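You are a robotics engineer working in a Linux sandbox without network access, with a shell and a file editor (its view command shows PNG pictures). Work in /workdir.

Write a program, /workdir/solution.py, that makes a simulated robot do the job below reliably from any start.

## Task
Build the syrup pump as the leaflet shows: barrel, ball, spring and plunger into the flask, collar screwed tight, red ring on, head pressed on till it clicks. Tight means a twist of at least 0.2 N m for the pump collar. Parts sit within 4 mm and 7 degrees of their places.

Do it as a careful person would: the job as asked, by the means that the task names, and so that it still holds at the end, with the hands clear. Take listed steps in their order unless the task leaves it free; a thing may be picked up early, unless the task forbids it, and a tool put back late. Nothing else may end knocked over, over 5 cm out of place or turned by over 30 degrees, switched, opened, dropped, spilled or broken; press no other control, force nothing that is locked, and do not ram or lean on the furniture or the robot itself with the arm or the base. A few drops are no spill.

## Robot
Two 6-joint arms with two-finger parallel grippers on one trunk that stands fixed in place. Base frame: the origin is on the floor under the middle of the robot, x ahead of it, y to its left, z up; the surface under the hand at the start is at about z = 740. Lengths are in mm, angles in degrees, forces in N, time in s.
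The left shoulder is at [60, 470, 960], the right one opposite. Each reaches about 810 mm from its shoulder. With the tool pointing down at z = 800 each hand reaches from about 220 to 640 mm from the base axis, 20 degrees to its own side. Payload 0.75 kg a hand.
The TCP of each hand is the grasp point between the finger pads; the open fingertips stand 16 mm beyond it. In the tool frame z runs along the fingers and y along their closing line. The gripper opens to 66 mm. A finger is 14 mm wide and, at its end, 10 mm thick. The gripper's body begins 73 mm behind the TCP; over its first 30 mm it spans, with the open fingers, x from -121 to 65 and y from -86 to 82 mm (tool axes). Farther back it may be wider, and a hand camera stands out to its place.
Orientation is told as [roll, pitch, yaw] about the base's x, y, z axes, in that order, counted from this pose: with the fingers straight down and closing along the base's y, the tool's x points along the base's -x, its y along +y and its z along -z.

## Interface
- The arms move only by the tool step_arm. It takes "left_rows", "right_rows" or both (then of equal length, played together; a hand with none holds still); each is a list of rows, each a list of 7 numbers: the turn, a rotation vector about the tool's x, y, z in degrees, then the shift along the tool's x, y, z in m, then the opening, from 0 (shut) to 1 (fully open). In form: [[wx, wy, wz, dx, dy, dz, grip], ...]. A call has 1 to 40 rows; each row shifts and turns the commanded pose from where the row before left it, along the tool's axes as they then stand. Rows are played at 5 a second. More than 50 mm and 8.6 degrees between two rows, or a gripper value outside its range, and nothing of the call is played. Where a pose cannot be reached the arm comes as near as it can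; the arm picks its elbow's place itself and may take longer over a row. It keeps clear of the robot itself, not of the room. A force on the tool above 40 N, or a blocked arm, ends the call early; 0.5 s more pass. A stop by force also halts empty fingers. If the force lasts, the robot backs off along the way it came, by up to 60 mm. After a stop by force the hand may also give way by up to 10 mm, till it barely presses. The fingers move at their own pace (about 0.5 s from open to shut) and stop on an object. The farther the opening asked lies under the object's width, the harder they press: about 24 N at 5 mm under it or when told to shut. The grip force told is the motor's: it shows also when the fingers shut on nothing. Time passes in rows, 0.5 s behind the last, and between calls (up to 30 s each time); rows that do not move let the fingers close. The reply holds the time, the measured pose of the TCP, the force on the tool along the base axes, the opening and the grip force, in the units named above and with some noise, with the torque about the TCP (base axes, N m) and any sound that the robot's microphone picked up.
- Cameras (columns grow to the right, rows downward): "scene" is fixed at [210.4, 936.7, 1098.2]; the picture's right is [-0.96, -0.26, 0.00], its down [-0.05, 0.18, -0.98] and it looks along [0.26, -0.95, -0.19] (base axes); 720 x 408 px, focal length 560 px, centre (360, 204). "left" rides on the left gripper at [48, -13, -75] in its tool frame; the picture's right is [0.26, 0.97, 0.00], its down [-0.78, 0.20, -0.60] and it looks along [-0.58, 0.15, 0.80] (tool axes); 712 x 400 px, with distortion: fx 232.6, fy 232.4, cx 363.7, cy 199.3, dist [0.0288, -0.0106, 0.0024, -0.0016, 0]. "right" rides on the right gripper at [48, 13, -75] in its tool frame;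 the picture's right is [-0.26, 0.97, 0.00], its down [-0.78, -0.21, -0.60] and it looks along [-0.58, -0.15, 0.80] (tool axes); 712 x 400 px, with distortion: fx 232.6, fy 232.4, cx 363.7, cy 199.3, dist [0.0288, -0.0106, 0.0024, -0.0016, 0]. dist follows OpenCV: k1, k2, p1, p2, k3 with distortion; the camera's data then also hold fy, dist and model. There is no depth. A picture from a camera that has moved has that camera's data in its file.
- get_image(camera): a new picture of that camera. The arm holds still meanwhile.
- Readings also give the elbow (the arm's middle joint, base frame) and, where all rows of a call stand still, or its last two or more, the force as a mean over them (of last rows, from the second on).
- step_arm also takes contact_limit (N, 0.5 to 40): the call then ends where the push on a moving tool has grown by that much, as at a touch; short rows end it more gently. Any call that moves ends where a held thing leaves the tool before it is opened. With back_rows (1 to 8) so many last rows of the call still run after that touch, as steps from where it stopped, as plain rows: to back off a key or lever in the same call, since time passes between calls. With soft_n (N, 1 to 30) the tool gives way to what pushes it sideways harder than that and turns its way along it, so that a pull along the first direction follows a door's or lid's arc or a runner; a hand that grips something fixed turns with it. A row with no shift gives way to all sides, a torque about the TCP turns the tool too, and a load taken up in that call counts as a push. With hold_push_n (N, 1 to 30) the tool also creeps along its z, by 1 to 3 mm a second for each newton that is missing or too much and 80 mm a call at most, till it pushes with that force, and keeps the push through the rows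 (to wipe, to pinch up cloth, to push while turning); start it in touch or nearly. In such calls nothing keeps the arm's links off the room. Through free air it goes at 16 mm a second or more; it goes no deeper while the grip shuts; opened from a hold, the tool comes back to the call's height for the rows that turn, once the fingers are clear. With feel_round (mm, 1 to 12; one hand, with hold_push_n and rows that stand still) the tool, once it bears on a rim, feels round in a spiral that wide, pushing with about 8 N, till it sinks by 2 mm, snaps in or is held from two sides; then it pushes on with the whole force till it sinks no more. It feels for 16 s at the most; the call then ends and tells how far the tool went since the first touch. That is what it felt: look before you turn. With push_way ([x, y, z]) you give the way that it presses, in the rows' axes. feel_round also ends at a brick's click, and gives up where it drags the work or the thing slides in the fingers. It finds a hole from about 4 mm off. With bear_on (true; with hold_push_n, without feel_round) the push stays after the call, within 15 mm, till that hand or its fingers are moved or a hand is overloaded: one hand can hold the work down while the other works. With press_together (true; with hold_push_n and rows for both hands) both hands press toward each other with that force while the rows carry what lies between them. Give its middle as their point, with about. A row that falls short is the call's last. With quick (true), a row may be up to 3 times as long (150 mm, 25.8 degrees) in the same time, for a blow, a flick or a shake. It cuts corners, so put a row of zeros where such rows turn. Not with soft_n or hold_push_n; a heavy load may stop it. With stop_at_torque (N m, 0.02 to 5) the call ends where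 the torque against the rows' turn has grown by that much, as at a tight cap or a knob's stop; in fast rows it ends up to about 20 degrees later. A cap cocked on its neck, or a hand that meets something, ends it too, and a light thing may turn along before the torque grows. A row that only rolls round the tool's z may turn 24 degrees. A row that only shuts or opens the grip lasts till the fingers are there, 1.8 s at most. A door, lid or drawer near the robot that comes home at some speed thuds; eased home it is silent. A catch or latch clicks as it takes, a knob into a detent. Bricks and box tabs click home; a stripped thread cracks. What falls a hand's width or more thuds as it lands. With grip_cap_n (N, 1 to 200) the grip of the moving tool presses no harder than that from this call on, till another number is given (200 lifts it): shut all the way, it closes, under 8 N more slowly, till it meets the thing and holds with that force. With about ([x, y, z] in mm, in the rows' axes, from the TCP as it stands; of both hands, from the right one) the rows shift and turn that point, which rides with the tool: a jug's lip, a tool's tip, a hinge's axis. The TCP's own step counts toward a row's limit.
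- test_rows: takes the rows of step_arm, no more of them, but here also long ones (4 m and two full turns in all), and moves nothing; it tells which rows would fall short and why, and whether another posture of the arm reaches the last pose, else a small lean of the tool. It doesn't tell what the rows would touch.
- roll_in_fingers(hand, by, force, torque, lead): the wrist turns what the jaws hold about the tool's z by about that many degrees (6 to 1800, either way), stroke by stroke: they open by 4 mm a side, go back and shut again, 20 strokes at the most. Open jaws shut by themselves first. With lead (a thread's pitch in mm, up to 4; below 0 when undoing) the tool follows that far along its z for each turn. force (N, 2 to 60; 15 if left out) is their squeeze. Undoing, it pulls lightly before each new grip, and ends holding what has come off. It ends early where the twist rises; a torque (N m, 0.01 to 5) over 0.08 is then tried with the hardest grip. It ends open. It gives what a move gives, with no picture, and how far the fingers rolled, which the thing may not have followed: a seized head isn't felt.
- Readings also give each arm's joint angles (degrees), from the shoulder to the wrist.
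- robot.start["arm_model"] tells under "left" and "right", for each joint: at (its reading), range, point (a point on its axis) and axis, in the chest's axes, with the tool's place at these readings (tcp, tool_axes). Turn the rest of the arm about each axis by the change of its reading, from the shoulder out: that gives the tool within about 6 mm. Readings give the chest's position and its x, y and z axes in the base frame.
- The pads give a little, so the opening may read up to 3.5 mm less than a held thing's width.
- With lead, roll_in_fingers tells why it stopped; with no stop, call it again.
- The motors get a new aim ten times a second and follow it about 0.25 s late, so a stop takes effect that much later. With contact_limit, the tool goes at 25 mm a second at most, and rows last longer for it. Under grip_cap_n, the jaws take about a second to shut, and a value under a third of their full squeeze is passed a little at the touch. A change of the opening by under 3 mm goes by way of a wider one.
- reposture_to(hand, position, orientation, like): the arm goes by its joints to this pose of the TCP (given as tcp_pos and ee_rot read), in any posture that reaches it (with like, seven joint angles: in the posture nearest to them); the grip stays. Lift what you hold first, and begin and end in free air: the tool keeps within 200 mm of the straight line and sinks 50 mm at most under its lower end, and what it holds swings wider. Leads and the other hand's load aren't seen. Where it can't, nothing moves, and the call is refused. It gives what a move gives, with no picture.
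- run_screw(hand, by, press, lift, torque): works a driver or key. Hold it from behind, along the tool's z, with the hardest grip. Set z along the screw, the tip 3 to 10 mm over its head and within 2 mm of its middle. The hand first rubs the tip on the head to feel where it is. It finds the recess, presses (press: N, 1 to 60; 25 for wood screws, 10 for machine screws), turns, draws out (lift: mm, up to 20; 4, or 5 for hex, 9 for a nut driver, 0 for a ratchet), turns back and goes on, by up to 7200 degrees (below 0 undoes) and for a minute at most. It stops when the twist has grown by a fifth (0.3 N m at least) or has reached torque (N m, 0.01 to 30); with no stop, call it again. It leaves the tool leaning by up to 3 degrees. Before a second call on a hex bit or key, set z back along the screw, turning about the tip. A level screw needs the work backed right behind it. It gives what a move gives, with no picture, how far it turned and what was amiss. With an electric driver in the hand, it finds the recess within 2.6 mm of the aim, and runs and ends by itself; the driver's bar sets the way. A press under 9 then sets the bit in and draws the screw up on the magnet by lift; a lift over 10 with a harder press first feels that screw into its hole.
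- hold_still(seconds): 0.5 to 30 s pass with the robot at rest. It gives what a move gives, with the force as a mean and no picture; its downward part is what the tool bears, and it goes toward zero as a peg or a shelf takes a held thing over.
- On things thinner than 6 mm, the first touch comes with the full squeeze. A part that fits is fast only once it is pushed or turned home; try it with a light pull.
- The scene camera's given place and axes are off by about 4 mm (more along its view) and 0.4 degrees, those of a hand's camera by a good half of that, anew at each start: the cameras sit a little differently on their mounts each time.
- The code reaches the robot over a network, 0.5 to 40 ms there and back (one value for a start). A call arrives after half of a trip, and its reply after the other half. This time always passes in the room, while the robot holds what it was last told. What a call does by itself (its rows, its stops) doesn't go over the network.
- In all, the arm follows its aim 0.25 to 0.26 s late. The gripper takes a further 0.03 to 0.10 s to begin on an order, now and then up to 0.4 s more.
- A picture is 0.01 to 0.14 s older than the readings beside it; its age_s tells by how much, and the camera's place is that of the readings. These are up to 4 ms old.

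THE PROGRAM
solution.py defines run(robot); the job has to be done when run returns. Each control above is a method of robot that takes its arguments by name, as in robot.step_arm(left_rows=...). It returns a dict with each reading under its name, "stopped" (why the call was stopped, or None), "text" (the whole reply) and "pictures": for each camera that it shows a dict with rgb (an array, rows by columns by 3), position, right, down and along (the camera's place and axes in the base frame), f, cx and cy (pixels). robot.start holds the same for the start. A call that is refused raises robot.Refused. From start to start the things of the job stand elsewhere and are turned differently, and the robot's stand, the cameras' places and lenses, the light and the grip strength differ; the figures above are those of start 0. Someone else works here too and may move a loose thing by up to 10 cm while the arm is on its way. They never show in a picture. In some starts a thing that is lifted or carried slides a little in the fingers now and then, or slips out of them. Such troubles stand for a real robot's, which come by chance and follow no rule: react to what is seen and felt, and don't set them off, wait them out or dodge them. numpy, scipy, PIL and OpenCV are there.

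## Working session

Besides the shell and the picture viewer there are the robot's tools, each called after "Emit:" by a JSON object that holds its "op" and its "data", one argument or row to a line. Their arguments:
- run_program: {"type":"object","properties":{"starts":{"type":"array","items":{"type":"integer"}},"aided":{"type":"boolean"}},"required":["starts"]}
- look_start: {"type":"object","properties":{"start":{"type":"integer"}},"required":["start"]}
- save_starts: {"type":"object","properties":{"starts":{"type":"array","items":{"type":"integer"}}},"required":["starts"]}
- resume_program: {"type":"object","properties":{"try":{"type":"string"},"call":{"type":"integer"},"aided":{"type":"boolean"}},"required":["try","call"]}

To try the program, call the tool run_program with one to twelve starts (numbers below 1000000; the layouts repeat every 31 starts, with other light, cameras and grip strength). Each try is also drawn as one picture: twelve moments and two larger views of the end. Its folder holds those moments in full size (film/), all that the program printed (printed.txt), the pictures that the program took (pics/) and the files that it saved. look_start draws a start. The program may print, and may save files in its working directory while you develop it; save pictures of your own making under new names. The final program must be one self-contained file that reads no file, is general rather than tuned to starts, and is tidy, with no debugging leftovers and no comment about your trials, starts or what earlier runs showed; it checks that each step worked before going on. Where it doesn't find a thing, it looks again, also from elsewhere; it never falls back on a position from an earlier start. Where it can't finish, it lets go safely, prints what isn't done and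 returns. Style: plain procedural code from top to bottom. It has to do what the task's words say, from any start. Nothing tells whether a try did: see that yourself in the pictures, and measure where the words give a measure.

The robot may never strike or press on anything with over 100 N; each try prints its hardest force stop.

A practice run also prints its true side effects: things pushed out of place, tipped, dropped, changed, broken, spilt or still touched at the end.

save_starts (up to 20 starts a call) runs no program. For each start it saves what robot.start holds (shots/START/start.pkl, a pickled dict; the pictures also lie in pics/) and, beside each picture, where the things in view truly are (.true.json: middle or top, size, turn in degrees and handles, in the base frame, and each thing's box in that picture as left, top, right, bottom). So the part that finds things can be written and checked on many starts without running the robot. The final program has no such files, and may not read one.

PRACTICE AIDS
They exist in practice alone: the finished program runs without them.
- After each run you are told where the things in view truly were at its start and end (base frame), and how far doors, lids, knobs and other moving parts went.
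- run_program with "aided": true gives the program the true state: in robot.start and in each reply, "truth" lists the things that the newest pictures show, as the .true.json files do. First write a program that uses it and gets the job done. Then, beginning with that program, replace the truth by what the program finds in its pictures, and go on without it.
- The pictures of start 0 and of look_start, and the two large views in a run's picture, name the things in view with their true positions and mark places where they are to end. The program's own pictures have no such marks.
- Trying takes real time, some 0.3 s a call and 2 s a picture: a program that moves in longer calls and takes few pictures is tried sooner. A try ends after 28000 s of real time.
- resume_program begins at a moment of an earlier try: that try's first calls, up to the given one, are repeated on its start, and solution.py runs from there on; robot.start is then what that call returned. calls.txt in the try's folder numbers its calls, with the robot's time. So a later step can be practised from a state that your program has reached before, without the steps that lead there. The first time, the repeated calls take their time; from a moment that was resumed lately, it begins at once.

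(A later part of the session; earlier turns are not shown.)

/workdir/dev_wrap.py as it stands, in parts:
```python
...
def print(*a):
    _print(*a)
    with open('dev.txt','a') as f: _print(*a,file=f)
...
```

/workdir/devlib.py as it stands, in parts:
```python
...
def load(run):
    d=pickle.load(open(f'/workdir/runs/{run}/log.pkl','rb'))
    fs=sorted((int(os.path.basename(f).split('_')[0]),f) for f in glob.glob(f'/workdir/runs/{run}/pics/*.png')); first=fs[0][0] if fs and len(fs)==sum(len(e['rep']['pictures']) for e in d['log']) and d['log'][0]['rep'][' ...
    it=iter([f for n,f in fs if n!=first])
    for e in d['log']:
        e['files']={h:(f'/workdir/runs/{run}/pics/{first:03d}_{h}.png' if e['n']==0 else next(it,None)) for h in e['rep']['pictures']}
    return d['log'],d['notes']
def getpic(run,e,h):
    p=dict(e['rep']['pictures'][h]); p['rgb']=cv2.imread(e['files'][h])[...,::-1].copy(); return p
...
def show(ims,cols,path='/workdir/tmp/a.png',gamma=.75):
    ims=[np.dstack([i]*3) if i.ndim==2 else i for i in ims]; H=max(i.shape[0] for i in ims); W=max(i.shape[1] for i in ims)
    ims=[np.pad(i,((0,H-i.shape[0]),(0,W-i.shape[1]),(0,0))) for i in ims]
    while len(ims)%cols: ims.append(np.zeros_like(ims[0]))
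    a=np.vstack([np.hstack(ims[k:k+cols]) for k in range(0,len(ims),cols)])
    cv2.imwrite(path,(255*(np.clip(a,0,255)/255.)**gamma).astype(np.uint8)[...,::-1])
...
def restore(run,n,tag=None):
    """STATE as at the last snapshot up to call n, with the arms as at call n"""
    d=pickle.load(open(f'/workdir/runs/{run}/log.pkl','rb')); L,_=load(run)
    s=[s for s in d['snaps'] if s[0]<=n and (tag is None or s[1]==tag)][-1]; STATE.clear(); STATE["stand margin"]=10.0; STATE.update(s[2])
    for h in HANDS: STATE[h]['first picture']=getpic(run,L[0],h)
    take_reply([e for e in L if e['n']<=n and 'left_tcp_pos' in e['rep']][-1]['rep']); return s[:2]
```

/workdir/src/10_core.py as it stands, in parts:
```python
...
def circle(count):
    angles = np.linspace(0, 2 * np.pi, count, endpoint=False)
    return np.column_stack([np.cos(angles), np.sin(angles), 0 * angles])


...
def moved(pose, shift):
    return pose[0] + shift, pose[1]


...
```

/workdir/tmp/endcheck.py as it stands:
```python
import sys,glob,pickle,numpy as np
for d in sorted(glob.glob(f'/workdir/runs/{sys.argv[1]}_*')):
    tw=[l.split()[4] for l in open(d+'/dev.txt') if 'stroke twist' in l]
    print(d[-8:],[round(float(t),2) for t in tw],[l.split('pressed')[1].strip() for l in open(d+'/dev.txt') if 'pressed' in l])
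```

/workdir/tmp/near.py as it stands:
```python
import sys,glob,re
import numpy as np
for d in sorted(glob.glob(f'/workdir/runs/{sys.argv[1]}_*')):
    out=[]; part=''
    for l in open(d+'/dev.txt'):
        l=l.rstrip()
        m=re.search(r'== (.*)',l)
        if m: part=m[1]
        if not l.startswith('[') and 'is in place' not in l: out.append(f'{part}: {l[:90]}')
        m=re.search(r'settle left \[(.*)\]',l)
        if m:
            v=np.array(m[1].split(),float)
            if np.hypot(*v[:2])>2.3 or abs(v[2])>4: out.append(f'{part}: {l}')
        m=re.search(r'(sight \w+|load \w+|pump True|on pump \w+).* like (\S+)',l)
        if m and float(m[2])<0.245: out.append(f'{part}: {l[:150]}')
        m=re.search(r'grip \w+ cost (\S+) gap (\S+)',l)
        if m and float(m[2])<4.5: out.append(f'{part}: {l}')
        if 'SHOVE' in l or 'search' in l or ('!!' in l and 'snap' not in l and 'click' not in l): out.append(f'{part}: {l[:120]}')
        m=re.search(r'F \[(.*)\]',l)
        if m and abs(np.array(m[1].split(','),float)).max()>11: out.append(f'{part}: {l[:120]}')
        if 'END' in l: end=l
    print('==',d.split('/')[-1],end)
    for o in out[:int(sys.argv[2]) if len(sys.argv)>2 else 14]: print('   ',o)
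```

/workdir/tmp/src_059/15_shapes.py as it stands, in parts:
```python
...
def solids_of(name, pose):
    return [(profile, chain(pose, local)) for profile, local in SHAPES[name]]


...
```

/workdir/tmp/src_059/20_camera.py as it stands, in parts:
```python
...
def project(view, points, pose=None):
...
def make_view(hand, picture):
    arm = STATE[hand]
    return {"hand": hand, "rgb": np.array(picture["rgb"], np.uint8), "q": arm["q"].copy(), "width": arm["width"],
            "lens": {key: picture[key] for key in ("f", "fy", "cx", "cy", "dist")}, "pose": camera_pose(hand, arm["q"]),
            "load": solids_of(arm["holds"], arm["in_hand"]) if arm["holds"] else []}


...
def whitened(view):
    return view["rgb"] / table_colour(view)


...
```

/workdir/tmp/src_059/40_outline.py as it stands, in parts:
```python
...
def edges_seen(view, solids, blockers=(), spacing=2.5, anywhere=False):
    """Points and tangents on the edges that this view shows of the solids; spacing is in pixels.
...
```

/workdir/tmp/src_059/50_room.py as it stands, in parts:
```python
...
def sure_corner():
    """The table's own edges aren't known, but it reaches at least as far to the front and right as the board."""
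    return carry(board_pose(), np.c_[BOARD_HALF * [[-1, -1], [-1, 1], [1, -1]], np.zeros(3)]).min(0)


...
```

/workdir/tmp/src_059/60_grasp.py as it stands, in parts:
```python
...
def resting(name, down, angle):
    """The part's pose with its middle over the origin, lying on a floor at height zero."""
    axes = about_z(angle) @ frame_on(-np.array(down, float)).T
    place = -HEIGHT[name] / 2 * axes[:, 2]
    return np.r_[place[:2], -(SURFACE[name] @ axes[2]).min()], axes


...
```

Emit:
{"op": "run_program", "data": {
  "starts": [2000,213,275,121,254,241,281,282,283,284,285,286],
  "aided": true
}}

```text
start 2000: the program ran to its end; ended at 922 s after 686 calls; force stops 0; side effects: none; picture: runs/060_start2000/film.png
truly, at the start (base frame, mm): syrup flask middle [403.0, 142.0, 815.0], turned -151.0 degrees; pump barrel middle [559.0, -286.0, 752.0], turned 150.0 degrees; valve ball middle [359.0, -107.0, 754.0], turned -61.0 degrees; pump spring middle [414.0, -177.0, 763.0], turned 38.0 degrees; pump plunger middle [480.0, -180.0, 785.0], turned -90.0 degrees; portion ring middle [301.0, -68.0, 754.0], turned 51.0 degrees; pump collar middle [311.0, -180.0, 758.0], turned -34.0 degrees; pump head middle [471.0, -7.0, 754.0], turned 82.0 degrees; pump parts board middle [375.0, -185.0, 766.0], turned -90.0 degrees; pump leaflet middle [668.0, 75.0, 873.0], turned -90.0 degrees
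truly, at the end (base frame, mm): syrup flask middle [402.0, 143.0, 815.0], turned -151.0 degrees; pump plunger middle [402.0, 143.0, 906.0], turned 63.0 degrees; portion ring middle [402.0, 143.0, 903.0], turned 54.0 degrees; pump collar middle [402.0, 143.0, 886.0], turned 50.0 degrees; pump head middle [392.0, 161.0, 945.0], turned -151.0 degrees; pump parts board middle [375.0, -185.0, 766.0], turned -90.0 degrees
the barrel is in place
the ball is in place
the spring is in place
the plunger is in place
the collar is not where it was
the collar is in place
the ring is in place
the head is in place

start 213: the program ran to its end; ended at 1479 s after 1101 calls; force stops 0; side effects: none; picture: runs/060_start213/film.png
truly, at the start (base frame, mm): syrup flask middle [367.0, 241.0, 815.0], turned 119.0 degrees; pump barrel middle [538.0, 106.0, 752.0], turned -24.0 degrees; valve ball middle [401.0, -269.0, 754.0], turned -44.0 degrees; pump spring middle [256.0, -269.0, 747.0], turned 88.0 degrees; pump plunger middle [539.0, -151.0, 785.0], turned -89.0 degrees; portion ring middle [431.0, 104.0, 746.0], turned 106.0 degrees; pump collar middle [590.0, -143.0, 758.0], turned 40.0 degrees; pump head middle [349.0, 101.0, 754.0], turned -53.0 degrees; pump parts board middle [434.0, -158.0, 766.0], turned -89.0 degrees; pump leaflet middle [720.0, 123.0, 873.0], turned -90.0 degrees
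truly, at the end (base frame, mm): syrup flask middle [366.0, 241.0, 815.0], turned 119.0 degrees; pump plunger middle [366.0, 242.0, 906.0], turned 54.0 degrees; portion ring middle [366.0, 241.0, 903.0], turned 122.0 degrees; pump collar middle [366.0, 241.0, 886.0], turned 100.0 degrees; pump head middle [383.0, 251.0, 945.0], turned 119.0 degrees; scrap tray middle [485.0, 710.0, 755.0], turned -90.0 degrees
the barrel is in place
the ball is in place
the spring is not where it was
the spring is not where it was
the spring is not where it was
the spring is not where it was
the spring is not where it was
the spring is in place
the plunger is in place
the collar is in place
the ring is in place
the head is in place

start 275: the program ran to its end; ended at 905 s after 691 calls; force stops 0; side effects: none; picture: runs/060_start275/film.png
truly, at the start (base frame, mm): syrup flask middle [367.0, 241.0, 815.0], turned 119.0 degrees; pump barrel middle [538.0, 106.0, 752.0], turned -24.0 degrees; valve ball middle [401.0, -269.0, 754.0], turned -44.0 degrees; pump spring middle [257.0, -269.0, 747.0], turned 88.0 degrees; pump plunger middle [539.0, -151.0, 785.0], turned -89.0 degrees; portion ring middle [431.0, 104.0, 746.0], turned 106.0 degrees; pump collar middle [590.0, -143.0, 758.0], turned 40.0 degrees; pump head middle [349.0, 101.0, 754.0], turned -53.0 degrees; pump parts board middle [434.0, -158.0, 766.0], turned -89.0 degrees; pump leaflet middle [720.0, 123.0, 873.0], turned -90.0 degrees
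truly, at the end (base frame, mm): syrup flask middle [366.0, 241.0, 815.0], turned 118.0 degrees; pump plunger middle [365.0, 241.0, 906.0], turned 70.0 degrees; portion ring middle [365.0, 241.0, 903.0], turned 119.0 degrees; pump collar middle [366.0, 241.0, 886.0], turned 106.0 degrees; pump head middle [382.0, 251.0, 945.0], turned 118.0 degrees; scrap tray middle [485.0, 710.0, 755.0], turned -90.0 degrees
the barrel is in place
the ball is in place
the spring is not where it was
the spring is in place
the plunger is in place
the collar is in place
the ring is in place
the head is in place

start 121: the program ran to its end; ended at 830 s after 641 calls; force stops 0; side effects: none; picture: runs/060_start121/film.png
truly, at the start (base frame, mm): syrup flask middle [347.0, 151.0, 815.0], turned -157.0 degrees; pump barrel middle [383.0, -204.0, 760.0], turned 144.0 degrees; valve ball middle [335.0, -107.0, 754.0], turned -100.0 degrees; pump spring middle [486.0, -175.0, 763.0], turned -39.0 degrees; pump plunger middle [480.0, -130.0, 785.0], turned -90.0 degrees; portion ring middle [360.0, 35.0, 746.0], turned -18.0 degrees; pump collar middle [485.0, 115.0, 750.0], turned 116.0 degrees; pump head middle [402.0, -40.0, 762.0], turned 28.0 degrees; pump parts board middle [375.0, -135.0, 766.0], turned -90.0 degrees; pump leaflet middle [663.0, 197.0, 873.0], turned -92.0 degrees
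truly, at the end (base frame, mm): syrup flask middle [346.0, 152.0, 815.0], turned -158.0 degrees; pump plunger middle [346.0, 152.0, 906.0], turned 114.0 degrees; portion ring middle [346.0, 152.0, 903.0], turned 3.0 degrees; pump collar middle [346.0, 152.0, 886.0], turned 113.0 degrees; pump head middle [338.0, 170.0, 946.0], turned -157.0 degrees; scrap tray middle [435.0, 710.0, 755.0], turned -90.0 degrees
the barrel is in place
the ball is in place
the spring is in place
the plunger is in place
the collar is in place
the ring is in place
the head is in place

start 254: the program ran to its end; ended at 869 s after 649 calls; force stops 0; side effects: none; picture: runs/060_start254/film.png
truly, at the start (base frame, mm): syrup flask middle [528.0, 140.0, 815.0], turned -31.0 degrees; pump barrel middle [404.0, -56.0, 760.0], turned -152.0 degrees; valve ball middle [362.0, -36.0, 754.0], turned -19.0 degrees; pump spring middle [515.0, -116.0, 763.0], turned -85.0 degrees; pump plunger middle [536.0, -74.0, 785.0], turned -91.0 degrees; portion ring middle [339.0, 64.0, 752.0], turned 64.0 degrees; pump collar middle [364.0, -136.0, 758.0], turned 11.0 degrees; pump head middle [582.0, -218.0, 762.0], turned 71.0 degrees; pump parts board middle [431.0, -78.0, 766.0], turned -91.0 degrees; pump leaflet middle [710.0, 177.0, 873.0], turned -89.0 degrees
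truly, at the end (base frame, mm): syrup flask middle [527.0, 140.0, 815.0], turned -32.0 degrees; pump plunger middle [526.0, 141.0, 906.0], turned 166.0 degrees; portion ring middle [526.0, 140.0, 903.0], turned -132.0 degrees; pump collar middle [527.0, 140.0, 886.0], turned 35.0 degrees; pump head middle [516.0, 124.0, 945.0], turned -31.0 degrees
the barrel is in place
the ball is in place
the spring is in place
the plunger is in place
the collar is in place
the ring is in place
the head is in place

start 241: the program ran to its end; ended at 798 s after 608 calls; force stops 0; side effects: none; picture: runs/060_start241/film.png
truly, at the start (base frame, mm): syrup flask middle [350.0, 299.0, 815.0], turned 158.0 degrees; pump barrel middle [563.0, -46.0, 754.0], turned 64.0 degrees; valve ball middle [307.0, -143.0, 754.0], turned 6.0 degrees; pump spring middle [523.0, 40.0, 763.0], turned 142.0 degrees; pump plunger middle [480.0, -30.0, 785.0], turned -90.0 degrees; portion ring middle [427.0, 182.0, 746.0], turned 119.0 degrees; pump collar middle [509.0, -139.0, 758.0], turned -104.0 degrees; pump head middle [389.0, -40.0, 762.0], turned 95.0 degrees; pump parts board middle [375.0, -35.0, 766.0], turned -90.0 degrees; pump leaflet middle [604.0, 326.0, 873.0], turned -90.0 degrees
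truly, at the end (base frame, mm): syrup flask middle [349.0, 299.0, 815.0], turned 156.0 degrees; pump plunger middle [349.0, 299.0, 906.0], turned -33.0 degrees; portion ring middle [349.0, 299.0, 903.0], turned 130.0 degrees; pump collar middle [349.0, 299.0, 886.0], turned -4.0 degrees; pump head middle [358.0, 317.0, 944.0], turned 155.0 degrees; pump leaflet middle [604.0, 326.0, 873.0], turned -90.0 degrees
the barrel is in place
the ball is in place
the spring is in place
the plunger is in place
the collar is in place
the ring is in place
the head is in place

start 281: the program ran to its end; ended at 793 s after 605 calls; force stops 0; side effects: none; picture: runs/060_start281/film.png
truly, at the start (base frame, mm): syrup flask middle [313.0, 289.0, 815.0], turned 31.0 degrees; pump barrel middle [413.0, -77.0, 760.0], turned -123.0 degrees; valve ball middle [287.0, -178.0, 754.0], turned -26.0 degrees; pump spring middle [446.0, 2.0, 763.0], turned -44.0 degrees; pump plunger middle [483.0, -61.0, 785.0], turned -94.0 degrees; portion ring middle [261.0, 175.0, 746.0], turned 98.0 degrees; pump collar middle [521.0, -152.0, 758.0], turned -108.0 degrees; pump head middle [327.0, 144.0, 754.0], turned -34.0 degrees; pump parts board middle [378.0, -57.0, 766.0], turned -94.0 degrees; pump leaflet middle [585.0, 364.0, 873.0], turned -96.0 degrees
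truly, at the end (base frame, mm): syrup flask middle [313.0, 290.0, 815.0], turned 30.0 degrees; pump plunger middle [312.0, 290.0, 906.0], turned -141.0 degrees; portion ring middle [312.0, 291.0, 903.0], turned 106.0 degrees; pump collar middle [313.0, 290.0, 886.0], turned -52.0 degrees; pump head middle [322.0, 273.0, 945.0], turned 30.0 degrees; pump leaflet middle [585.0, 364.0, 873.0], turned -96.0 degrees
the barrel is in place
the ball is in place
the spring is in place
the plunger is in place
the collar is in place
the ring is in place
the head is not where it was
the head is in place

start 282: the program ran to its end; ended at 837 s after 651 calls; force stops 0; side effects: none; picture: runs/060_start282/film.png
truly, at the start (base frame, mm): syrup flask middle [416.0, 280.0, 815.0], turned -86.0 degrees; pump barrel middle [622.0, 76.0, 755.0], turned 31.0 degrees; valve ball middle [560.0, -233.0, 746.0], turned 158.0 degrees; pump spring middle [306.0, -138.0, 755.0], turned 123.0 degrees; pump plunger middle [583.0, -78.0, 785.0], turned -91.0 degrees; portion ring middle [537.0, 25.0, 754.0], turned -116.0 degrees; pump collar middle [436.0, 20.0, 758.0], turned 137.0 degrees; pump head middle [612.0, 1.0, 762.0], turned 69.0 degrees; pump parts board middle [478.0, -82.0, 766.0], turned -91.0 degrees
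truly, at the end (base frame, mm): syrup flask middle [415.0, 281.0, 815.0], turned -88.0 degrees; pump plunger middle [415.0, 281.0, 906.0], turned 155.0 degrees; portion ring middle [415.0, 281.0, 903.0], turned -105.0 degrees; pump collar middle [415.0, 281.0, 886.0], turned 147.0 degrees; pump head middle [398.0, 279.0, 945.0], turned -87.0 degrees
the barrel is in place
the ball is in place
the spring is in place
the plunger is in place
the collar is in place
the ring is in place
the head is in place

start 283: the program ran to its end; ended at 1019 s after 757 calls; force stops 0; side effects: none; picture: runs/060_start283/film.png
truly, at the start (base frame, mm): syrup flask middle [401.0, 123.0, 815.0], turned -89.0 degrees; pump barrel middle [319.0, -207.0, 760.0], turned 60.0 degrees; valve ball middle [508.0, -146.0, 754.0], turned -78.0 degrees; pump spring middle [275.0, -289.0, 747.0], turned 0.0 degrees; pump plunger middle [480.0, -130.0, 785.0], turned -90.0 degrees; portion ring middle [303.0, -38.0, 754.0], turned -131.0 degrees; pump collar middle [405.0, -287.0, 754.0], turned -53.0 degrees; pump head middle [366.0, -121.0, 762.0], turned 124.0 degrees; pump parts board middle [375.0, -135.0, 766.0], turned -90.0 degrees
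truly, at the end (base frame, mm): syrup flask middle [401.0, 123.0, 815.0], turned -89.0 degrees; pump plunger middle [400.0, 124.0, 906.0], turned 145.0 degrees; portion ring middle [401.0, 124.0, 903.0], turned -117.0 degrees; pump collar middle [401.0, 123.0, 886.0], turned -169.0 degrees; pump head middle [381.0, 123.0, 945.0], turned -88.0 degrees
the barrel is in place
the ball is in place
the spring is in place
the plunger is in place
the collar is in place
the ring is in place
the head is in place

start 284: the program ran to its end; ended at 811 s after 628 calls; force stops 0; side effects: none; picture: runs/060_start284/film.png
truly, at the start (base frame, mm): syrup flask middle [381.0, 149.0, 815.0], turned -102.0 degrees; pump barrel middle [461.0, 7.0, 760.0], turned 21.0 degrees; valve ball middle [301.0, -45.0, 754.0], turned 72.0 degrees; pump spring middle [380.0, -258.0, 755.0], turned 99.0 degrees; pump plunger middle [530.0, -80.0, 785.0], turned -90.0 degrees; portion ring middle [480.0, 194.0, 746.0], turned 78.0 degrees; pump collar middle [471.0, -170.0, 758.0], turned 141.0 degrees; pump head middle [566.0, -251.0, 754.0], turned -54.0 degrees; pump leaflet middle [705.0, 152.0, 873.0], turned -89.0 degrees; pump parts board middle [425.0, -85.0, 766.0], turned -90.0 degrees
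truly, at the end (base frame, mm): syrup flask middle [381.0, 150.0, 815.0], turned -103.0 degrees; pump plunger middle [380.0, 150.0, 906.0], turned 140.0 degrees; portion ring middle [380.0, 149.0, 903.0], turned -23.0 degrees; pump collar middle [381.0, 150.0, 886.0], turned 146.0 degrees; pump head middle [361.0, 155.0, 945.0], turned -103.0 degrees
the barrel is in place
the ball is in place
the spring is in place
the plunger is in place
the collar is in place
the ring is in place
the head is in place

start 285: the program ran to its end; ended at 846 s after 636 calls; force stops 0; side effects: none; picture: runs/060_start285/film.png
truly, at the start (base frame, mm): syrup flask middle [528.0, 140.0, 815.0], turned -31.0 degrees; pump barrel middle [404.0, -56.0, 760.0], turned -152.0 degrees; valve ball middle [362.0, -36.0, 754.0], turned -19.0 degrees; pump spring middle [515.0, -115.0, 763.0], turned -85.0 degrees; pump plunger middle [536.0, -74.0, 785.0], turned -91.0 degrees; portion ring middle [338.0, 64.0, 752.0], turned 64.0 degrees; pump collar middle [364.0, -136.0, 758.0], turned 11.0 degrees; pump head middle [582.0, -217.0, 762.0], turned 71.0 degrees; pump parts board middle [431.0, -78.0, 766.0], turned -91.0 degrees; pump leaflet middle [709.0, 177.0, 873.0], turned -89.0 degrees
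truly, at the end (base frame, mm): syrup flask middle [527.0, 141.0, 815.0], turned -32.0 degrees; pump plunger middle [527.0, 140.0, 906.0], turned 162.0 degrees; portion ring middle [527.0, 141.0, 903.0], turned -124.0 degrees; pump collar middle [527.0, 141.0, 886.0], turned 28.0 degrees; pump head middle [517.0, 123.0, 945.0], turned -30.0 degrees
the barrel is in place
the ball is in place
the spring is in place
the plunger is in place
the collar is in place
the ring is in place
the head is in place

start 286: the program ran to its end; ended at 836 s after 633 calls; force stops 0; side effects: none; picture: runs/060_start286/film.png
truly, at the start (base frame, mm): syrup flask middle [466.0, 240.0, 815.0], turned 113.0 degrees; pump barrel middle [509.0, -79.0, 760.0], turned 136.0 degrees; valve ball middle [294.0, -81.0, 754.0], turned 51.0 degrees; pump spring middle [247.0, -96.0, 747.0], turned -92.0 degrees; pump plunger middle [528.0, -26.0, 785.0], turned -90.0 degrees; portion ring middle [367.0, 173.0, 746.0], turned 98.0 degrees; pump collar middle [566.0, 62.0, 758.0], turned -27.0 degrees; pump head middle [399.0, 45.0, 762.0], turned 119.0 degrees; pump parts board middle [423.0, -32.0, 766.0], turned -90.0 degrees; pump leaflet middle [710.0, 230.0, 873.0], turned -90.0 degrees
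truly, at the end (base frame, mm): syrup flask middle [465.0, 240.0, 815.0], turned 113.0 degrees; pump plunger middle [465.0, 241.0, 906.0], turned -46.0 degrees; portion ring middle [464.0, 240.0, 903.0], turned 175.0 degrees; pump collar middle [465.0, 240.0, 886.0], turned -40.0 degrees; pump head middle [483.0, 248.0, 944.0], turned 112.0 degrees
the barrel is in place
the ball is in place
the spring is in place
the plunger is in place
the collar is in place
the ring is in place
the head is in place
```

```bash
cd /workdir; sed -n '/add spring/,/add plunger/p' runs/060_start213/dev.txt | cut -c1-170; echo; sed -n '/add spring/,/add plunger/p' runs/060_start275/dev.txt | cut -c1-170| head -20; python3 tmp/near.py 060; python3 tmp/endcheck.py 060; grep -c "MISSES" runs/060_*/dev.txt; python3 - <<'EOF'
import pickle,numpy as np
for st in (213,275,2000,121,254,241):
    d=pickle.load(open(f'/workdir/runs/060_start{st}/log.pkl','rb')); last={}
    for e in d['log']:
        for t in e['rep'].get('truth') or []:
            if 'spring' in t['name'] and st in(213,275):
                c=tuple(np.round(np.array(t['centre'])/4).astype(int)*4)
                if last.get(t['name'])!=c and c[2]<770: print(st,e['n'],t['name'],t['centre'],t['tilt'],t['yaw'])
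                last[t['name']]=c
EOF
```

```text
[189 258s] == add spring
[190 260s] come over left
the spring is not where it was
[198 272s] regain
[198 272s] search spring
[275 375s]   -> [208.44 -82.04 747.6 ] ax[1.   0.01 0.  ]
[276 380s] come over left
the spring is not where it was
[284 393s] regain
[285 395s] search spring
[362 497s]   -> [208.71 -82.18 747.6 ] ax[ 1.   -0.01  0.  ]
[363 502s] come over left
the spring is not where it was
[371 515s] regain
[372 516s] search spring
[448 618s]   -> [208.69 -82.26 747.6 ] ax[ 1.   -0.01  0.  ]
[449 623s] come over left
the spring is not where it was
[457 636s] regain
[458 637s] search spring
[535 740s]   -> [209.16 -74.93 747.6 ] ax[-0.98  0.18  0.  ]
[536 745s] come over right
the spring is not where it was
[544 754s] regain
[545 756s] search spring
[621 853s]   -> [ 247.53 -280.54  747.61] ax[-0.05 -1.    0.  ]
[622 858s] come over right
[630 867s] sight spring moved [12.01  6.93  1.31] ax [ 1.   -0.02 -0.  ] like 0.22
[630 867s] grip right cost 16.1 gap 13.5 pinch (8, 15.2) tilt 35
[637 876s] sight spring moved [-4.86  0.1  -1.29] ax [ 1.   -0.04 -0.  ] like 0.25
[637 876s] grip right cost 14.5 gap 17.0 pinch (8, 15.2) tilt 35
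[645 887s] load spring like 0.29 d [-0.15 -0.01 -0.  ] lean -55.0>-55.0 y -0.0 w 14.0 <err [-1.1 -4.  -0.2] tilt 90/90>
[645 887s] took spring [('right', 14.0, 33.2)]
[645 887s] put down right
[649 898s] load spring like 0.46 d [-0.   -0.04 -0.  ] lean -55.0>-55.0 y -0.0 w 14.0 <err [ 2.5 -5.9  2.7] tilt 0/180>
[652 902s] let go spring held at [-0.03  0.96  2.65] F [0.5, 1.4, -1.0]
[656 913s] come over left
[665 924s] sight spring moved [0.2  1.07 0.  ] ax [-0.  0.  1.] like 0.54
[665 924s] grip left cost 1.0 gap 30.0 pinch (22, 15.2) tilt 5
[670 931s] settle left [-0.2   1.31  0.87]
[676 937s] load spring like 0.36 d [ 0.99  0.   -0.  ] lean -5.0>-5.0 y -0.0 w 14.6 <err [ 2.3 -4.9 -0.7] tilt 0/180>
[676 937s] took spring [('left', 14.6, 32.7)]
[676 937s] put on spring lean -5 angle 330 end 143
[683 946s] load spring like 0.50 d [ 0.25 -0.12  0.  ] lean -5.0>-5.0 y 0.0 w 14.6 <err [ 5.7 -5.9  0.7] tilt 0/180>
[683 946s] pump True d [-0.15 -0.05 -0.15] like 0.57 
[689 953s] load spring like 0.42 d [ 0.18 -0.    0.  ] lean -5.0>-5.0 y 0.0 w 14.6 <err [ 7.4 -6.2  0.6] tilt 0/180>
[689 953s] let go spring held at [-0.64 -0.58 44.18] F [-1.5, 1.1, 0.8]
[695 960s] bore [1.   0.22]
[695 960s] in bore spring True <true d[-1.  0.] low 99.0 tilt 180 relyaw 149>
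the spring is in place
[695 960s] == add plunger

[185 254s] == add spring
[187 258s] come over right
the spring is not where it was
[195 268s] regain
[195 268s] search spring
[215 290s]   -> [ 244.09 -301.05  747.66] ax[-0.97 -0.23 -0.  ]
[216 294s] come over right
[223 305s] sight spring moved [ 1.13 -0.3   0.02] ax [-0.97 -0.26 -0.01] like 0.29
[223 305s] grip right cost 14.1 gap 23.2 pinch (22, 15.2) tilt 35
[231 316s] load spring like 0.39 d [1.03 0.04 2.  ] lean 125.3>125.3 y -0.0 w 14.4 <err [-3.  -3.2 -1.1] tilt 90/90>
[231 316s] took spring [('right', 14.4, 25.7)]
[231 316s] put down right
[235 326s] load spring like 0.52 d [-2.18 -0.03 -0.  ] lean -54.7>-54.7 y -0.0 w 14.4 <err [ 2.5 -4.   4.1] tilt 0/179>
[238 330s] let go spring held at [2.15 3.   4.33] F [-1.2, -1.4, -0.4]
[242 340s] come over left
[251 349s] sight spring moved [4.41 0.86 0.  ] ax [-0. -0.  1.] like 0.43
[251 349s] grip left cost 0.1 gap 30.0 pinch (22, 15.2) tilt 0
[259 360s] load spring like 0.38 d [0.11 0.08 0.  ] lean -0.2>-0.2 y -0.0 w 14.6 <err [ 3.8 -5.9 -0.9] tilt 0/180>
[259 360s] took spring [('left', 14.6, 26.0)]
[259 360s] put on spring lean -0 angle 330 end 141
== 060_start121 [641 830s] END cpu 87
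    add ring: [550 716s] load ring like 0.20 d [ 0.79 -0.2  -1.52] lean 4.7>2.8 y -0.4 w 20.6 <err [-6.7  0.4  0.7] tilt 2/5>
== 060_start2000 [686 922s] END cpu 92
    add collar: the collar is not where it was
    add collar: [376 522s] search collar
    add ring: [599 810s] load ring like 0.22 d [ 0.39 -0.11 -0.5 ] lean -9.7>-10.5 y -0.1 w 20.9 <err [ 1.8 -2.9  0.2] tilt 1/0>
== 060_start213 [1101 1479s] END cpu 120
    add spring: the spring is not where it was
    add spring: [198 272s] search spring
    add spring: the spring is not where it was
    add spring: [285 395s] search spring
    add spring: the spring is not where it was
    add spring: [372 516s] search spring
    add spring: the spring is not where it was
    add spring: [458 637s] search spring
    add spring: the spring is not where it was
    add spring: [545 756s] search spring
    add spring: [630 867s] sight spring moved [12.01  6.93  1.31] ax [ 1.   -0.02 -0.  ] like 0.22
    add ring: [1012 1358s] load ring like 0.20 d [ 0.81 -0.45 -1.75] lean 5.4>3.1 y -0.7 w 21.0 <err [ 7.2 -7.   1.2] tilt 2/6>
== 060_start241 [608 798s] END cpu 82
    add barrel: [95 148s] settle left [1.94 1.92 2.22]
    add ring: [521 684s] load ring like 0.22 d [ 0.41 -0.15 -0.13] lean 0.5>-0.9 y -0.4 w 20.6 <err [ 2.5  5.5 -0.5] tilt 1/1>
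== 060_start254 [649 869s] END cpu 89
    add plunger: [269 372s] load plunger like 0.21 d [-0.74 -0.06 -0.04] lean -39.5>-36.3 y -0.4 w 8.7 <err [0.4 2.3 0.8] tilt 3/0>
== 060_start275 [691 904s] END cpu 92
    add spring: the spring is not where it was
    add spring: [195 268s] search spring
    add ring: [593 773s] load ring like 0.23 d [ 0.32 -0.11 -0.67] lean 0.6>0.2 y -0.2 w 20.9 <err [ 8.3 -6.2  1.5] tilt 0/1>
== 060_start281 [605 793s] END cpu 82
    add head: the head is not where it was
    add head: [505 650s] search head
== 060_start282 [651 837s] END cpu 86
    add ring: [557 720s] load ring like 0.23 d [ 0.49 -0.07 -0.65] lean -19.5>-20.2 y 0.0 w 20.5 <err [-1.9 -0.2 -0.7] tilt 1/1>
== 060_start283 [757 1019s] END cpu 104
    add ring: [622 842s] load ring like 0.21 d [ 0.38 -0.09 -0.61] lean -0.4>-1.4 y -0.2 w 20.8 <err [ 2.4 -4.9  0.1] tilt 1/1>
== 060_start284 [628 811s] END cpu 87
    add barrel: [80 119s] grip left cost 9.7 gap 3.7 pinch (108, 23.5) tilt 15
== 060_start285 [636 846s] END cpu 90
    add barrel: [80 119s] grip left cost 5.8 gap 4.4 pinch (122, 23.5) tilt 5
    add plunger: [253 356s] load plunger like 0.16 d [-1.34  0.25  1.06] lean -39.8>-36.8 y -0.2 w 8.5 <err [1.6 2.8 0.1] tilt 3/0>
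    add ring: [479 643s] grip left cost 8.9 gap 4.3 pinch (6.5, 22) tilt 20
    finish head: [619 821s] settle left [ 0.78 -0.58 -4.07]
== 060_start286 [633 836s] END cpu 90
    add barrel: [147 219s] let go barrel held at [ 0.67 -1.32 43.26] F [-6.6, 5.1, 12.4]
    add ring: [540 704s] load ring like 0.21 d [ 0.44 -0.1  -0.64] lean 0.1>-0.9 y -0.6 w 20.9 <err [-1.4  3.9  1.7] tilt 1/1>
start121 [0.06, 0.07, 0.47] ['True [-0.4, -0.6, 11.9]']
tart2000 [0.07, 0.04, 0.4] ['True [0.4, -1.2, 14.9]']
start213 [0.04, 0.05, 0.36] ['True [-0.9, 0.5, 14.7]']
start241 [0.06, 0.08, 0.58] ['True [2.2, -1.5, 15.3]']
start254 [0.04, 0.02, 0.3] ['True [-4.6, 3.3, 8.5]']
start275 [0.06, 0.05, 0.55] ['True [3.2, -3.7, 14.8]']
start281 [0.03, 0.07, 0.54] ['True [2.1, -1.4, 17.1]']
start282 [0.06, 0.02, 0.46] ['True [0.8, -0.4, 17.7]']
start283 [0.05, 0.02, 0.4] ['True [-1.8, 1.5, 14.9]']
start284 [0.05, 0.09, 0.46] ['True [1.6, -1.6, 10.6]']
start285 [0.03, 0.04, 0.4] ['True [1.5, -1.5, 14.0]']
start286 [0.03, 0.03, 0.41] ['True [1.3, -0.9, 11.5]']
runs/060_start121/dev.txt:0
runs/060_start2000/dev.txt:0
runs/060_start213/dev.txt:0
runs/060_start241/dev.txt:0
runs/060_start254/dev.txt:0
runs/060_start275/dev.txt:0
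runs/060_start281/dev.txt:0
runs/060_start282/dev.txt:0
runs/060_start283/dev.txt:0
runs/060_start284/dev.txt:0
runs/060_start285/dev.txt:0
runs/060_start286/dev.txt:0
213 0 pump spring [256.0, -269.0, 747.0] 90 88.0
213 643 pump spring [256.0, -270.0, 770.0] 90 89.0
213 650 pump spring [317.0, -49.0, 767.0] 180 -124.0
213 651 pump spring [317.0, -49.0, 763.0] 179 -124.0
275 0 pump spring [257.0, -269.0, 747.0] 90 88.0
275 193 pump spring [246.0, -298.0, 747.0] 90 106.0
275 229 pump spring [246.0, -298.0, 769.0] 90 106.0
275 236 pump spring [348.0, 8.0, 758.0] 179 -150.0
275 237 pump spring [350.0, 11.0, 755.0] 180 -150.0
```

```bash
cd /workdir && sed -n 60,262p src/65_find.py; cat tmp/n2.py
```

```text
def open_to_table(view, name):
    """1 where neither the fingers, the leaflet's drawings nor things other than this part are in the way."""
    mask = np.ones_like(free_of_fingers(view))
    sheet = on_sheet(*(grid.ravel() for grid in np.meshgrid(np.linspace(-210, 210, 9), np.linspace(22, 308, 7))))
    blot_out(mask, view, carry(STATE["leaflet"], sheet), view["pose"])
    blot_out_solids(mask, view, standing_solids(but=(name,)), view["pose"])
    return free_of_fingers(view) * (cv2.erode(mask, np.ones((9, 9))) if name == "spring" else mask)


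def fine_pattern(view):
    """How strongly each spot of the picture is patterned in two directions."""
    across, down = (slope.mean(2) for slope in slopes_of(view))
    xx, yy, xy = (blur(product, 2.5) for product in (across * across, down * down, across * down))
    return np.sqrt(np.maximum((xx + yy) / 2 - np.hypot((xx - yy) / 2, xy), 0))


def marks_at(name, views, points):
    """The colours, or for the spring the pattern, that the pictures agree on at each point, and how many show it."""
    picture_of, share = (fine_pattern, 0.4) if name == "spring" else (whitened, 0.5)
    values, count = [], 0
    for view in views:
        pixels = project(view, points)
        shown = sample(open_to_table(view, name), pixels) > 0.99
        values.append(np.where(shown[..., None], sample(picture_of(view), pixels).reshape(points.shape[:-1] + (-1,)), 99))
        count = count + shown
    values = np.array(values)
    values.sort(0)
    rank = np.maximum(count - 1, 0)[None, ..., None] * share
    fused = sum(np.take_along_axis(values, near(rank).astype(int), 0)[0] for near in (np.floor, np.ceil)) / 2
    return np.where(count[..., None] > 0, fused, 1).astype(np.float32), count


def clue_from(name, marks):
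    """From 0 to 1, how much the marks speak for a patterned, red, blue or black part."""
    if name == "spring":
        return np.clip(1.6 * marks[..., 0] / (marks[..., 0] + 0.012) - 0.3, 0, 1)
    red, green, blue = np.moveaxis(marks, -1, 0)
    if name == "ring":
        return np.clip(((red - green) / (red + green + 0.1) - 0.15) / 0.2, 0, 1)
    if name == "ball":
        return np.clip(((blue - red) / (blue + red + 0.1) - 0.2) / 0.2, 0, 1)
    return np.clip((0.42 - marks.max(-1)) / 0.12, 0, 1)


def clues(name, views, grid):
    """From 0 to 1, how much each point of the grid looks like this part."""
    taken = (leaflet_distance(grid.reshape(-1, 3)) < 0).reshape(grid.shape[:2]).astype(np.uint8)
    for solid in standing_solids(but=(name,)):
        fill_hull(taken, (surface_points([solid], 4) - grid[0, 0])[:, 1::-1] / CELL, 1)
    if name == "spring":
        taken = cv2.dilate(taken, np.ones((5, 5)))
    marks, count = marks_at(name, views, grid)
    if name in WHITE:
        disc = cv2.getStructuringElement(cv2.MORPH_ELLIPSE, (17, 17))
        lighter = np.min([cv2.morphologyEx(blur(marks[..., 0] + lift * (past_board_edge(grid) < 0), 0.8), cv2.MORPH_TOPHAT, disc)
                          for lift in (0, 0.38)], 0)
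        clue = np.clip(1.4 * lighter / (lighter + 0.1) - 0.1, 0, 1)
    else:
        clue = clue_from(name, marks)
    return (clue * np.minimum(count / min(len(views), 2), 1) * (taken == 0)).astype(np.float32)


def appearance(name, pose, views):
    """From 0 to 1, how much the pictures show the part's colour or pattern within its outline; 0.4 if they can't tell."""
    marks, count = marks_at(name, views, carry(pose, SURFACE[name][::7]))
    count = count * (name not in WHITE)
    return (clue_from(name, marks) @ count + 8) / (count.sum() + 20)


def footprint(name, pose):
    """A filter that answers to the part's shape from above."""
    cells = np.round(carry(pose, SURFACE[name])[:, :2] / CELL).astype(int)
    half = abs(cells).max() + 6
    inside = np.zeros((2 * half + 1,) * 2, np.uint8)
    inside[tuple((cells + half).T)] = 1
    rim = cv2.dilate(inside, np.ones((11, 11))) - cv2.dilate(inside, np.ones((5, 5)))
    return (inside / inside.sum() - 0.6 * rim / rim.sum()).astype(np.float32)


def rests_of(name):
    return [resting(name, down, 360 * k / count) for down, count in RESTS[name] for k in range(count)]


def askew_in_cup():
    """The poses of a plunger that has been knocked but still leans in its cup."""
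    upright = holders()[0][1]
    return [nudged(upright, np.r_[0, 0, 2, tilt * heading(angle)], 0) for tilt in (10, 19) for angle in range(0, 360, 20)]


def is_ruled_out(name, pose):
    """Whether two close looks have already missed the part at this place."""
    return sum(other == name and np.linalg.norm(place - middle_of(name, pose)) < 20 for other, place in STATE["ruled_out"]) > 1


def candidates(name, views, centre, reach):
    """Poses at which the part may lie, each after how well it answers to the clues."""
    grid = (shifts_within(reach, CELL) + [*centre[:2], 0]).reshape(2 * int(reach[0] / CELL) + 1, -1, 3)
    grid[..., 2] = floor_under(grid)
    found, maps = [], {}
    for pose in rests_of(name):
        height = 5 * round(middle_of(name, pose)[2] / 5)
        if height not in maps:
            maps[height] = clues(name, views, grid + height * UP)
        answer = cv2.filter2D(maps[height], -1, footprint(name, pose), borderType=cv2.BORDER_CONSTANT)
        answer[grid[..., 0] < sure_corner()[0] - 45] = -1
        apart = int(HEIGHT[name] / 6) + 6
        for _ in range(4):
            i, j = np.unravel_index(answer.argmax(), answer.shape)
            found.append((float(answer[i, j]), moved(pose, grid[i, j])))
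            answer[max(i - apart, 0):i + apart + 1, max(j - apart, 0):j + apart + 1] = -1
    kept = []
    for answer, pose in best_of(found, 400):
        alike = sum(np.linalg.norm(other[0] - pose[0]) < 25 and other[1][2] @ pose[1][2] > 0.9 for _, other in kept)
        if answer > 0.15 and alike < 2 and len(kept) < 60 and not is_ruled_out(name, pose):
            kept.append((answer, pose))
    if name == "plunger":
        kept += [(0.6, (np.r_[place[:2], floor_under(place)], np.eye(3)))
                 for place in upright_places(name, views, centre, reach)]
        kept += [(0.5, pose) for pose in askew_in_cup()]
    return kept


def variations(name, pose):
    """Other ways in which the part may lie at the same place."""
    middle = middle_of(name, pose)
    poses = [moved(rest, np.r_[middle[:2], floor_under(middle)]) for rest in rests_of(name)]
    if name == "plunger" and distance_to(holders()[0], pose[0][None])[0] < 10:
        poses += askew_in_cup()
    if abs(past_board_edge(middle)) < 25 and name not in ("ball", "spring"):
        poses += [nudged(pose, np.r_[0, 0, 0, tilt * heading(angle)], HEIGHT[name] / 2)
                  for tilt in ((5,) if name == "barrel" else (18, 36)) for angle in range(0, 360, 45)]
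    return poses


def clearest(name, pose, views, count=6):
    """The views that show most of the part."""
    points = carry(pose, SURFACE[name][::len(SURFACE[name]) // 40])
    shown = [sample(free_of_fingers(view), project(view, points)).sum() / np.linalg.norm(view["pose"][0] - pose[0])
             * (1 - 0.9 * hidden_by(solids_of("flask", STATE["things"]["flask"])[0], points, view["pose"][0]).mean())
             for view in views]
    return [views[k] for k in np.argsort(shown)[::-1][:count] if shown[k] > 0]


def likeness(name, pose, views, blockers):
    """How well the pictures bear out the part at this pose; over LIKELY they do."""
    score = best_shift(views, solids_of(name, pose), np.zeros((1, 3)), 1.2, blockers)[0]
    return 1.4 * score if name == "spring" else score


def along_coils(pose, views):
    """The pose of a spring that is seen from the side, slid along its axis to where the pictures are finely patterned."""
    heights, slides = np.arange(-45.0, 46), np.arange(-16, 17)
    scores = -0.12 * len(views) * abs(slides)
    for view in views:
        pixels = project(view, carry(pose, np.outer(heights + 15, UP)))
        pattern = sample(fine_pattern(view), pixels)
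        slant = np.radians(angle_between(pose[1][:, 2], view["pose"][0] - middle_of("spring", pose)))
        covered = abs(heights - slides[:, None]) < 17 + 7.6 / max(abs(np.tan(slant)), 0.5)
        scores = scores + covered @ ((pattern / (pattern + 0.012) - 0.37) * sample(free_of_fingers(view), pixels))
    return moved(pose, slides[scores.argmax()] * pose[1][:, 2])


def refine(name, pose, views):
    """Fits a loose part to the pictures. Returns its likeness and its pose."""
    blockers = in_front_of(name)
    if name == "spring":
        pose = along_coils(pose, views) if abs(pose[1][2, 2]) < 0.5 else pose
        pose = moved(pose, best_shift(views, solids_of(name, pose), shifts_within((2, 2, 1), 1), 1.2, blockers)[1])
        spread, reaches = [1, 1, 1, 0.5, 0.5, 6], (2, 1.5)
    else:
        spread, reaches = [5, 5, 3] + [0.01 if name == "ball" else 12] * 3, (4, 3, 3, 2, 1.5)
    x, _, _ = fit_pose(views, lambda x: solids_of(name, nudged(pose, x, HEIGHT[name] / 2)), spread, reaches, None, blockers, 0.6)
    pose = nudged(pose, x, HEIGHT[name] / 2)
    return likeness(name, pose, views, blockers), pose


def best_fit(name, guesses, views, slack=6, sigma=2):
    """Tries guesses (credit, pose) against the pictures. Returns the best as (likeness + credit, credit, pose)."""
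    blockers, tried = standing_solids(but=(name,)), []
    for credit, pose in guesses:
        chosen = clearest(name, pose, views)
        if chosen and gap_to(blockers[len(HOLDERS):], middle_of(name, pose)[None]) > 2:
            score, shift = best_shift(chosen, solids_of(name, pose), shifts_within((slack, slack, 2), 2), sigma, blockers)
            tried.append((score + credit, credit, moved(pose, shift), chosen))
    fits = [(-1, 0, None)]
    for _, credit, pose, chosen in best_of(tried, 4):
        score, pose = refine(name, pose, chosen)
        fits.append((score + credit, credit, pose))
    return best_of(fits)[0]


def find_part(name, views, centre, reach):
    """The pose at which the pictures show this part, or None."""
    guesses = [(0.3 * answer, pose) for answer, pose in candidates(name, views, centre, reach)]
    score, credit, pose = best_fit(name, guesses, views)
    if pose is not None:
        others = best_fit(name, [(credit, other) for other in variations(name, pose)], views, 8)
        score, credit, pose = best_of([(score, credit, pose), others])[0]
    return pose if score > (0.26 if name == "spring" else 0.38) else None
from devlib import *
run=sys.argv[1]; a,b=int(sys.argv[2]),int(sys.argv[3]); L,N=load(run)
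ims=[]
for e in L:
    if a<=e['n']<=b and e['name']=='get_image':
        h=e['kw']['camera']; restore(run,e['n']); v=make_view(h,getpic(run,e,h)); im=(whitened(v)*200).astype(np.float32)
        for tag,n,pose,solids in N:
            if n==e['n']:
                v['pose']=pose
                for q in project(v,edges_seen(v,solids,spacing=5)[0]): cv2.circle(im,tuple(np.round(q*8).astype(int).tolist()),5,(0,255,0),-1,shift=3)
        im=im[::-1,::-1].copy(); cv2.putText(im,str(e['n'])+h,(3,16),0,.6,(255,255,0),1); ims.append(im)
show(ims,int(sys.argv[4]) if len(sys.argv)>4 else 2)
```

```bash
cd /workdir && cat > tmp/t1.py <<'EOF'
from devlib import *
run='060_start213'; L,N=load(run)
ims=[]
for e in L:
    if 190<=e['n']<=198 and e['name']=='get_image' or 276<=e['n']<=284 and e['name']=='get_image':
        h=e['kw']['camera']; restore(run,e['n']); v=make_view(h,getpic(run,e,h)); im=(whitened(v)*200).astype(np.float32)
        P=resting('spring',(1,0,0),0); P=moved(P,[208.5,-82,740])
        for q in project(v,edges_seen(v,solids_of('spring',P),spacing=5)[0]): cv2.circle(im,tuple(np.round(q*8).astype(int).tolist()),5,(0,255,0),-1,shift=3)
        im=im[::-1,::-1].copy(); cv2.putText(im,str(e['n'])+h,(3,16),0,.6,(255,255,0),1); ims.append(im)
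print(sure_corner(),len(ims))
show(ims[-2:],2)
EOF
./py tmp/t1.py
```

```text
[ 274.23 -302.01  748.  ] 4
```

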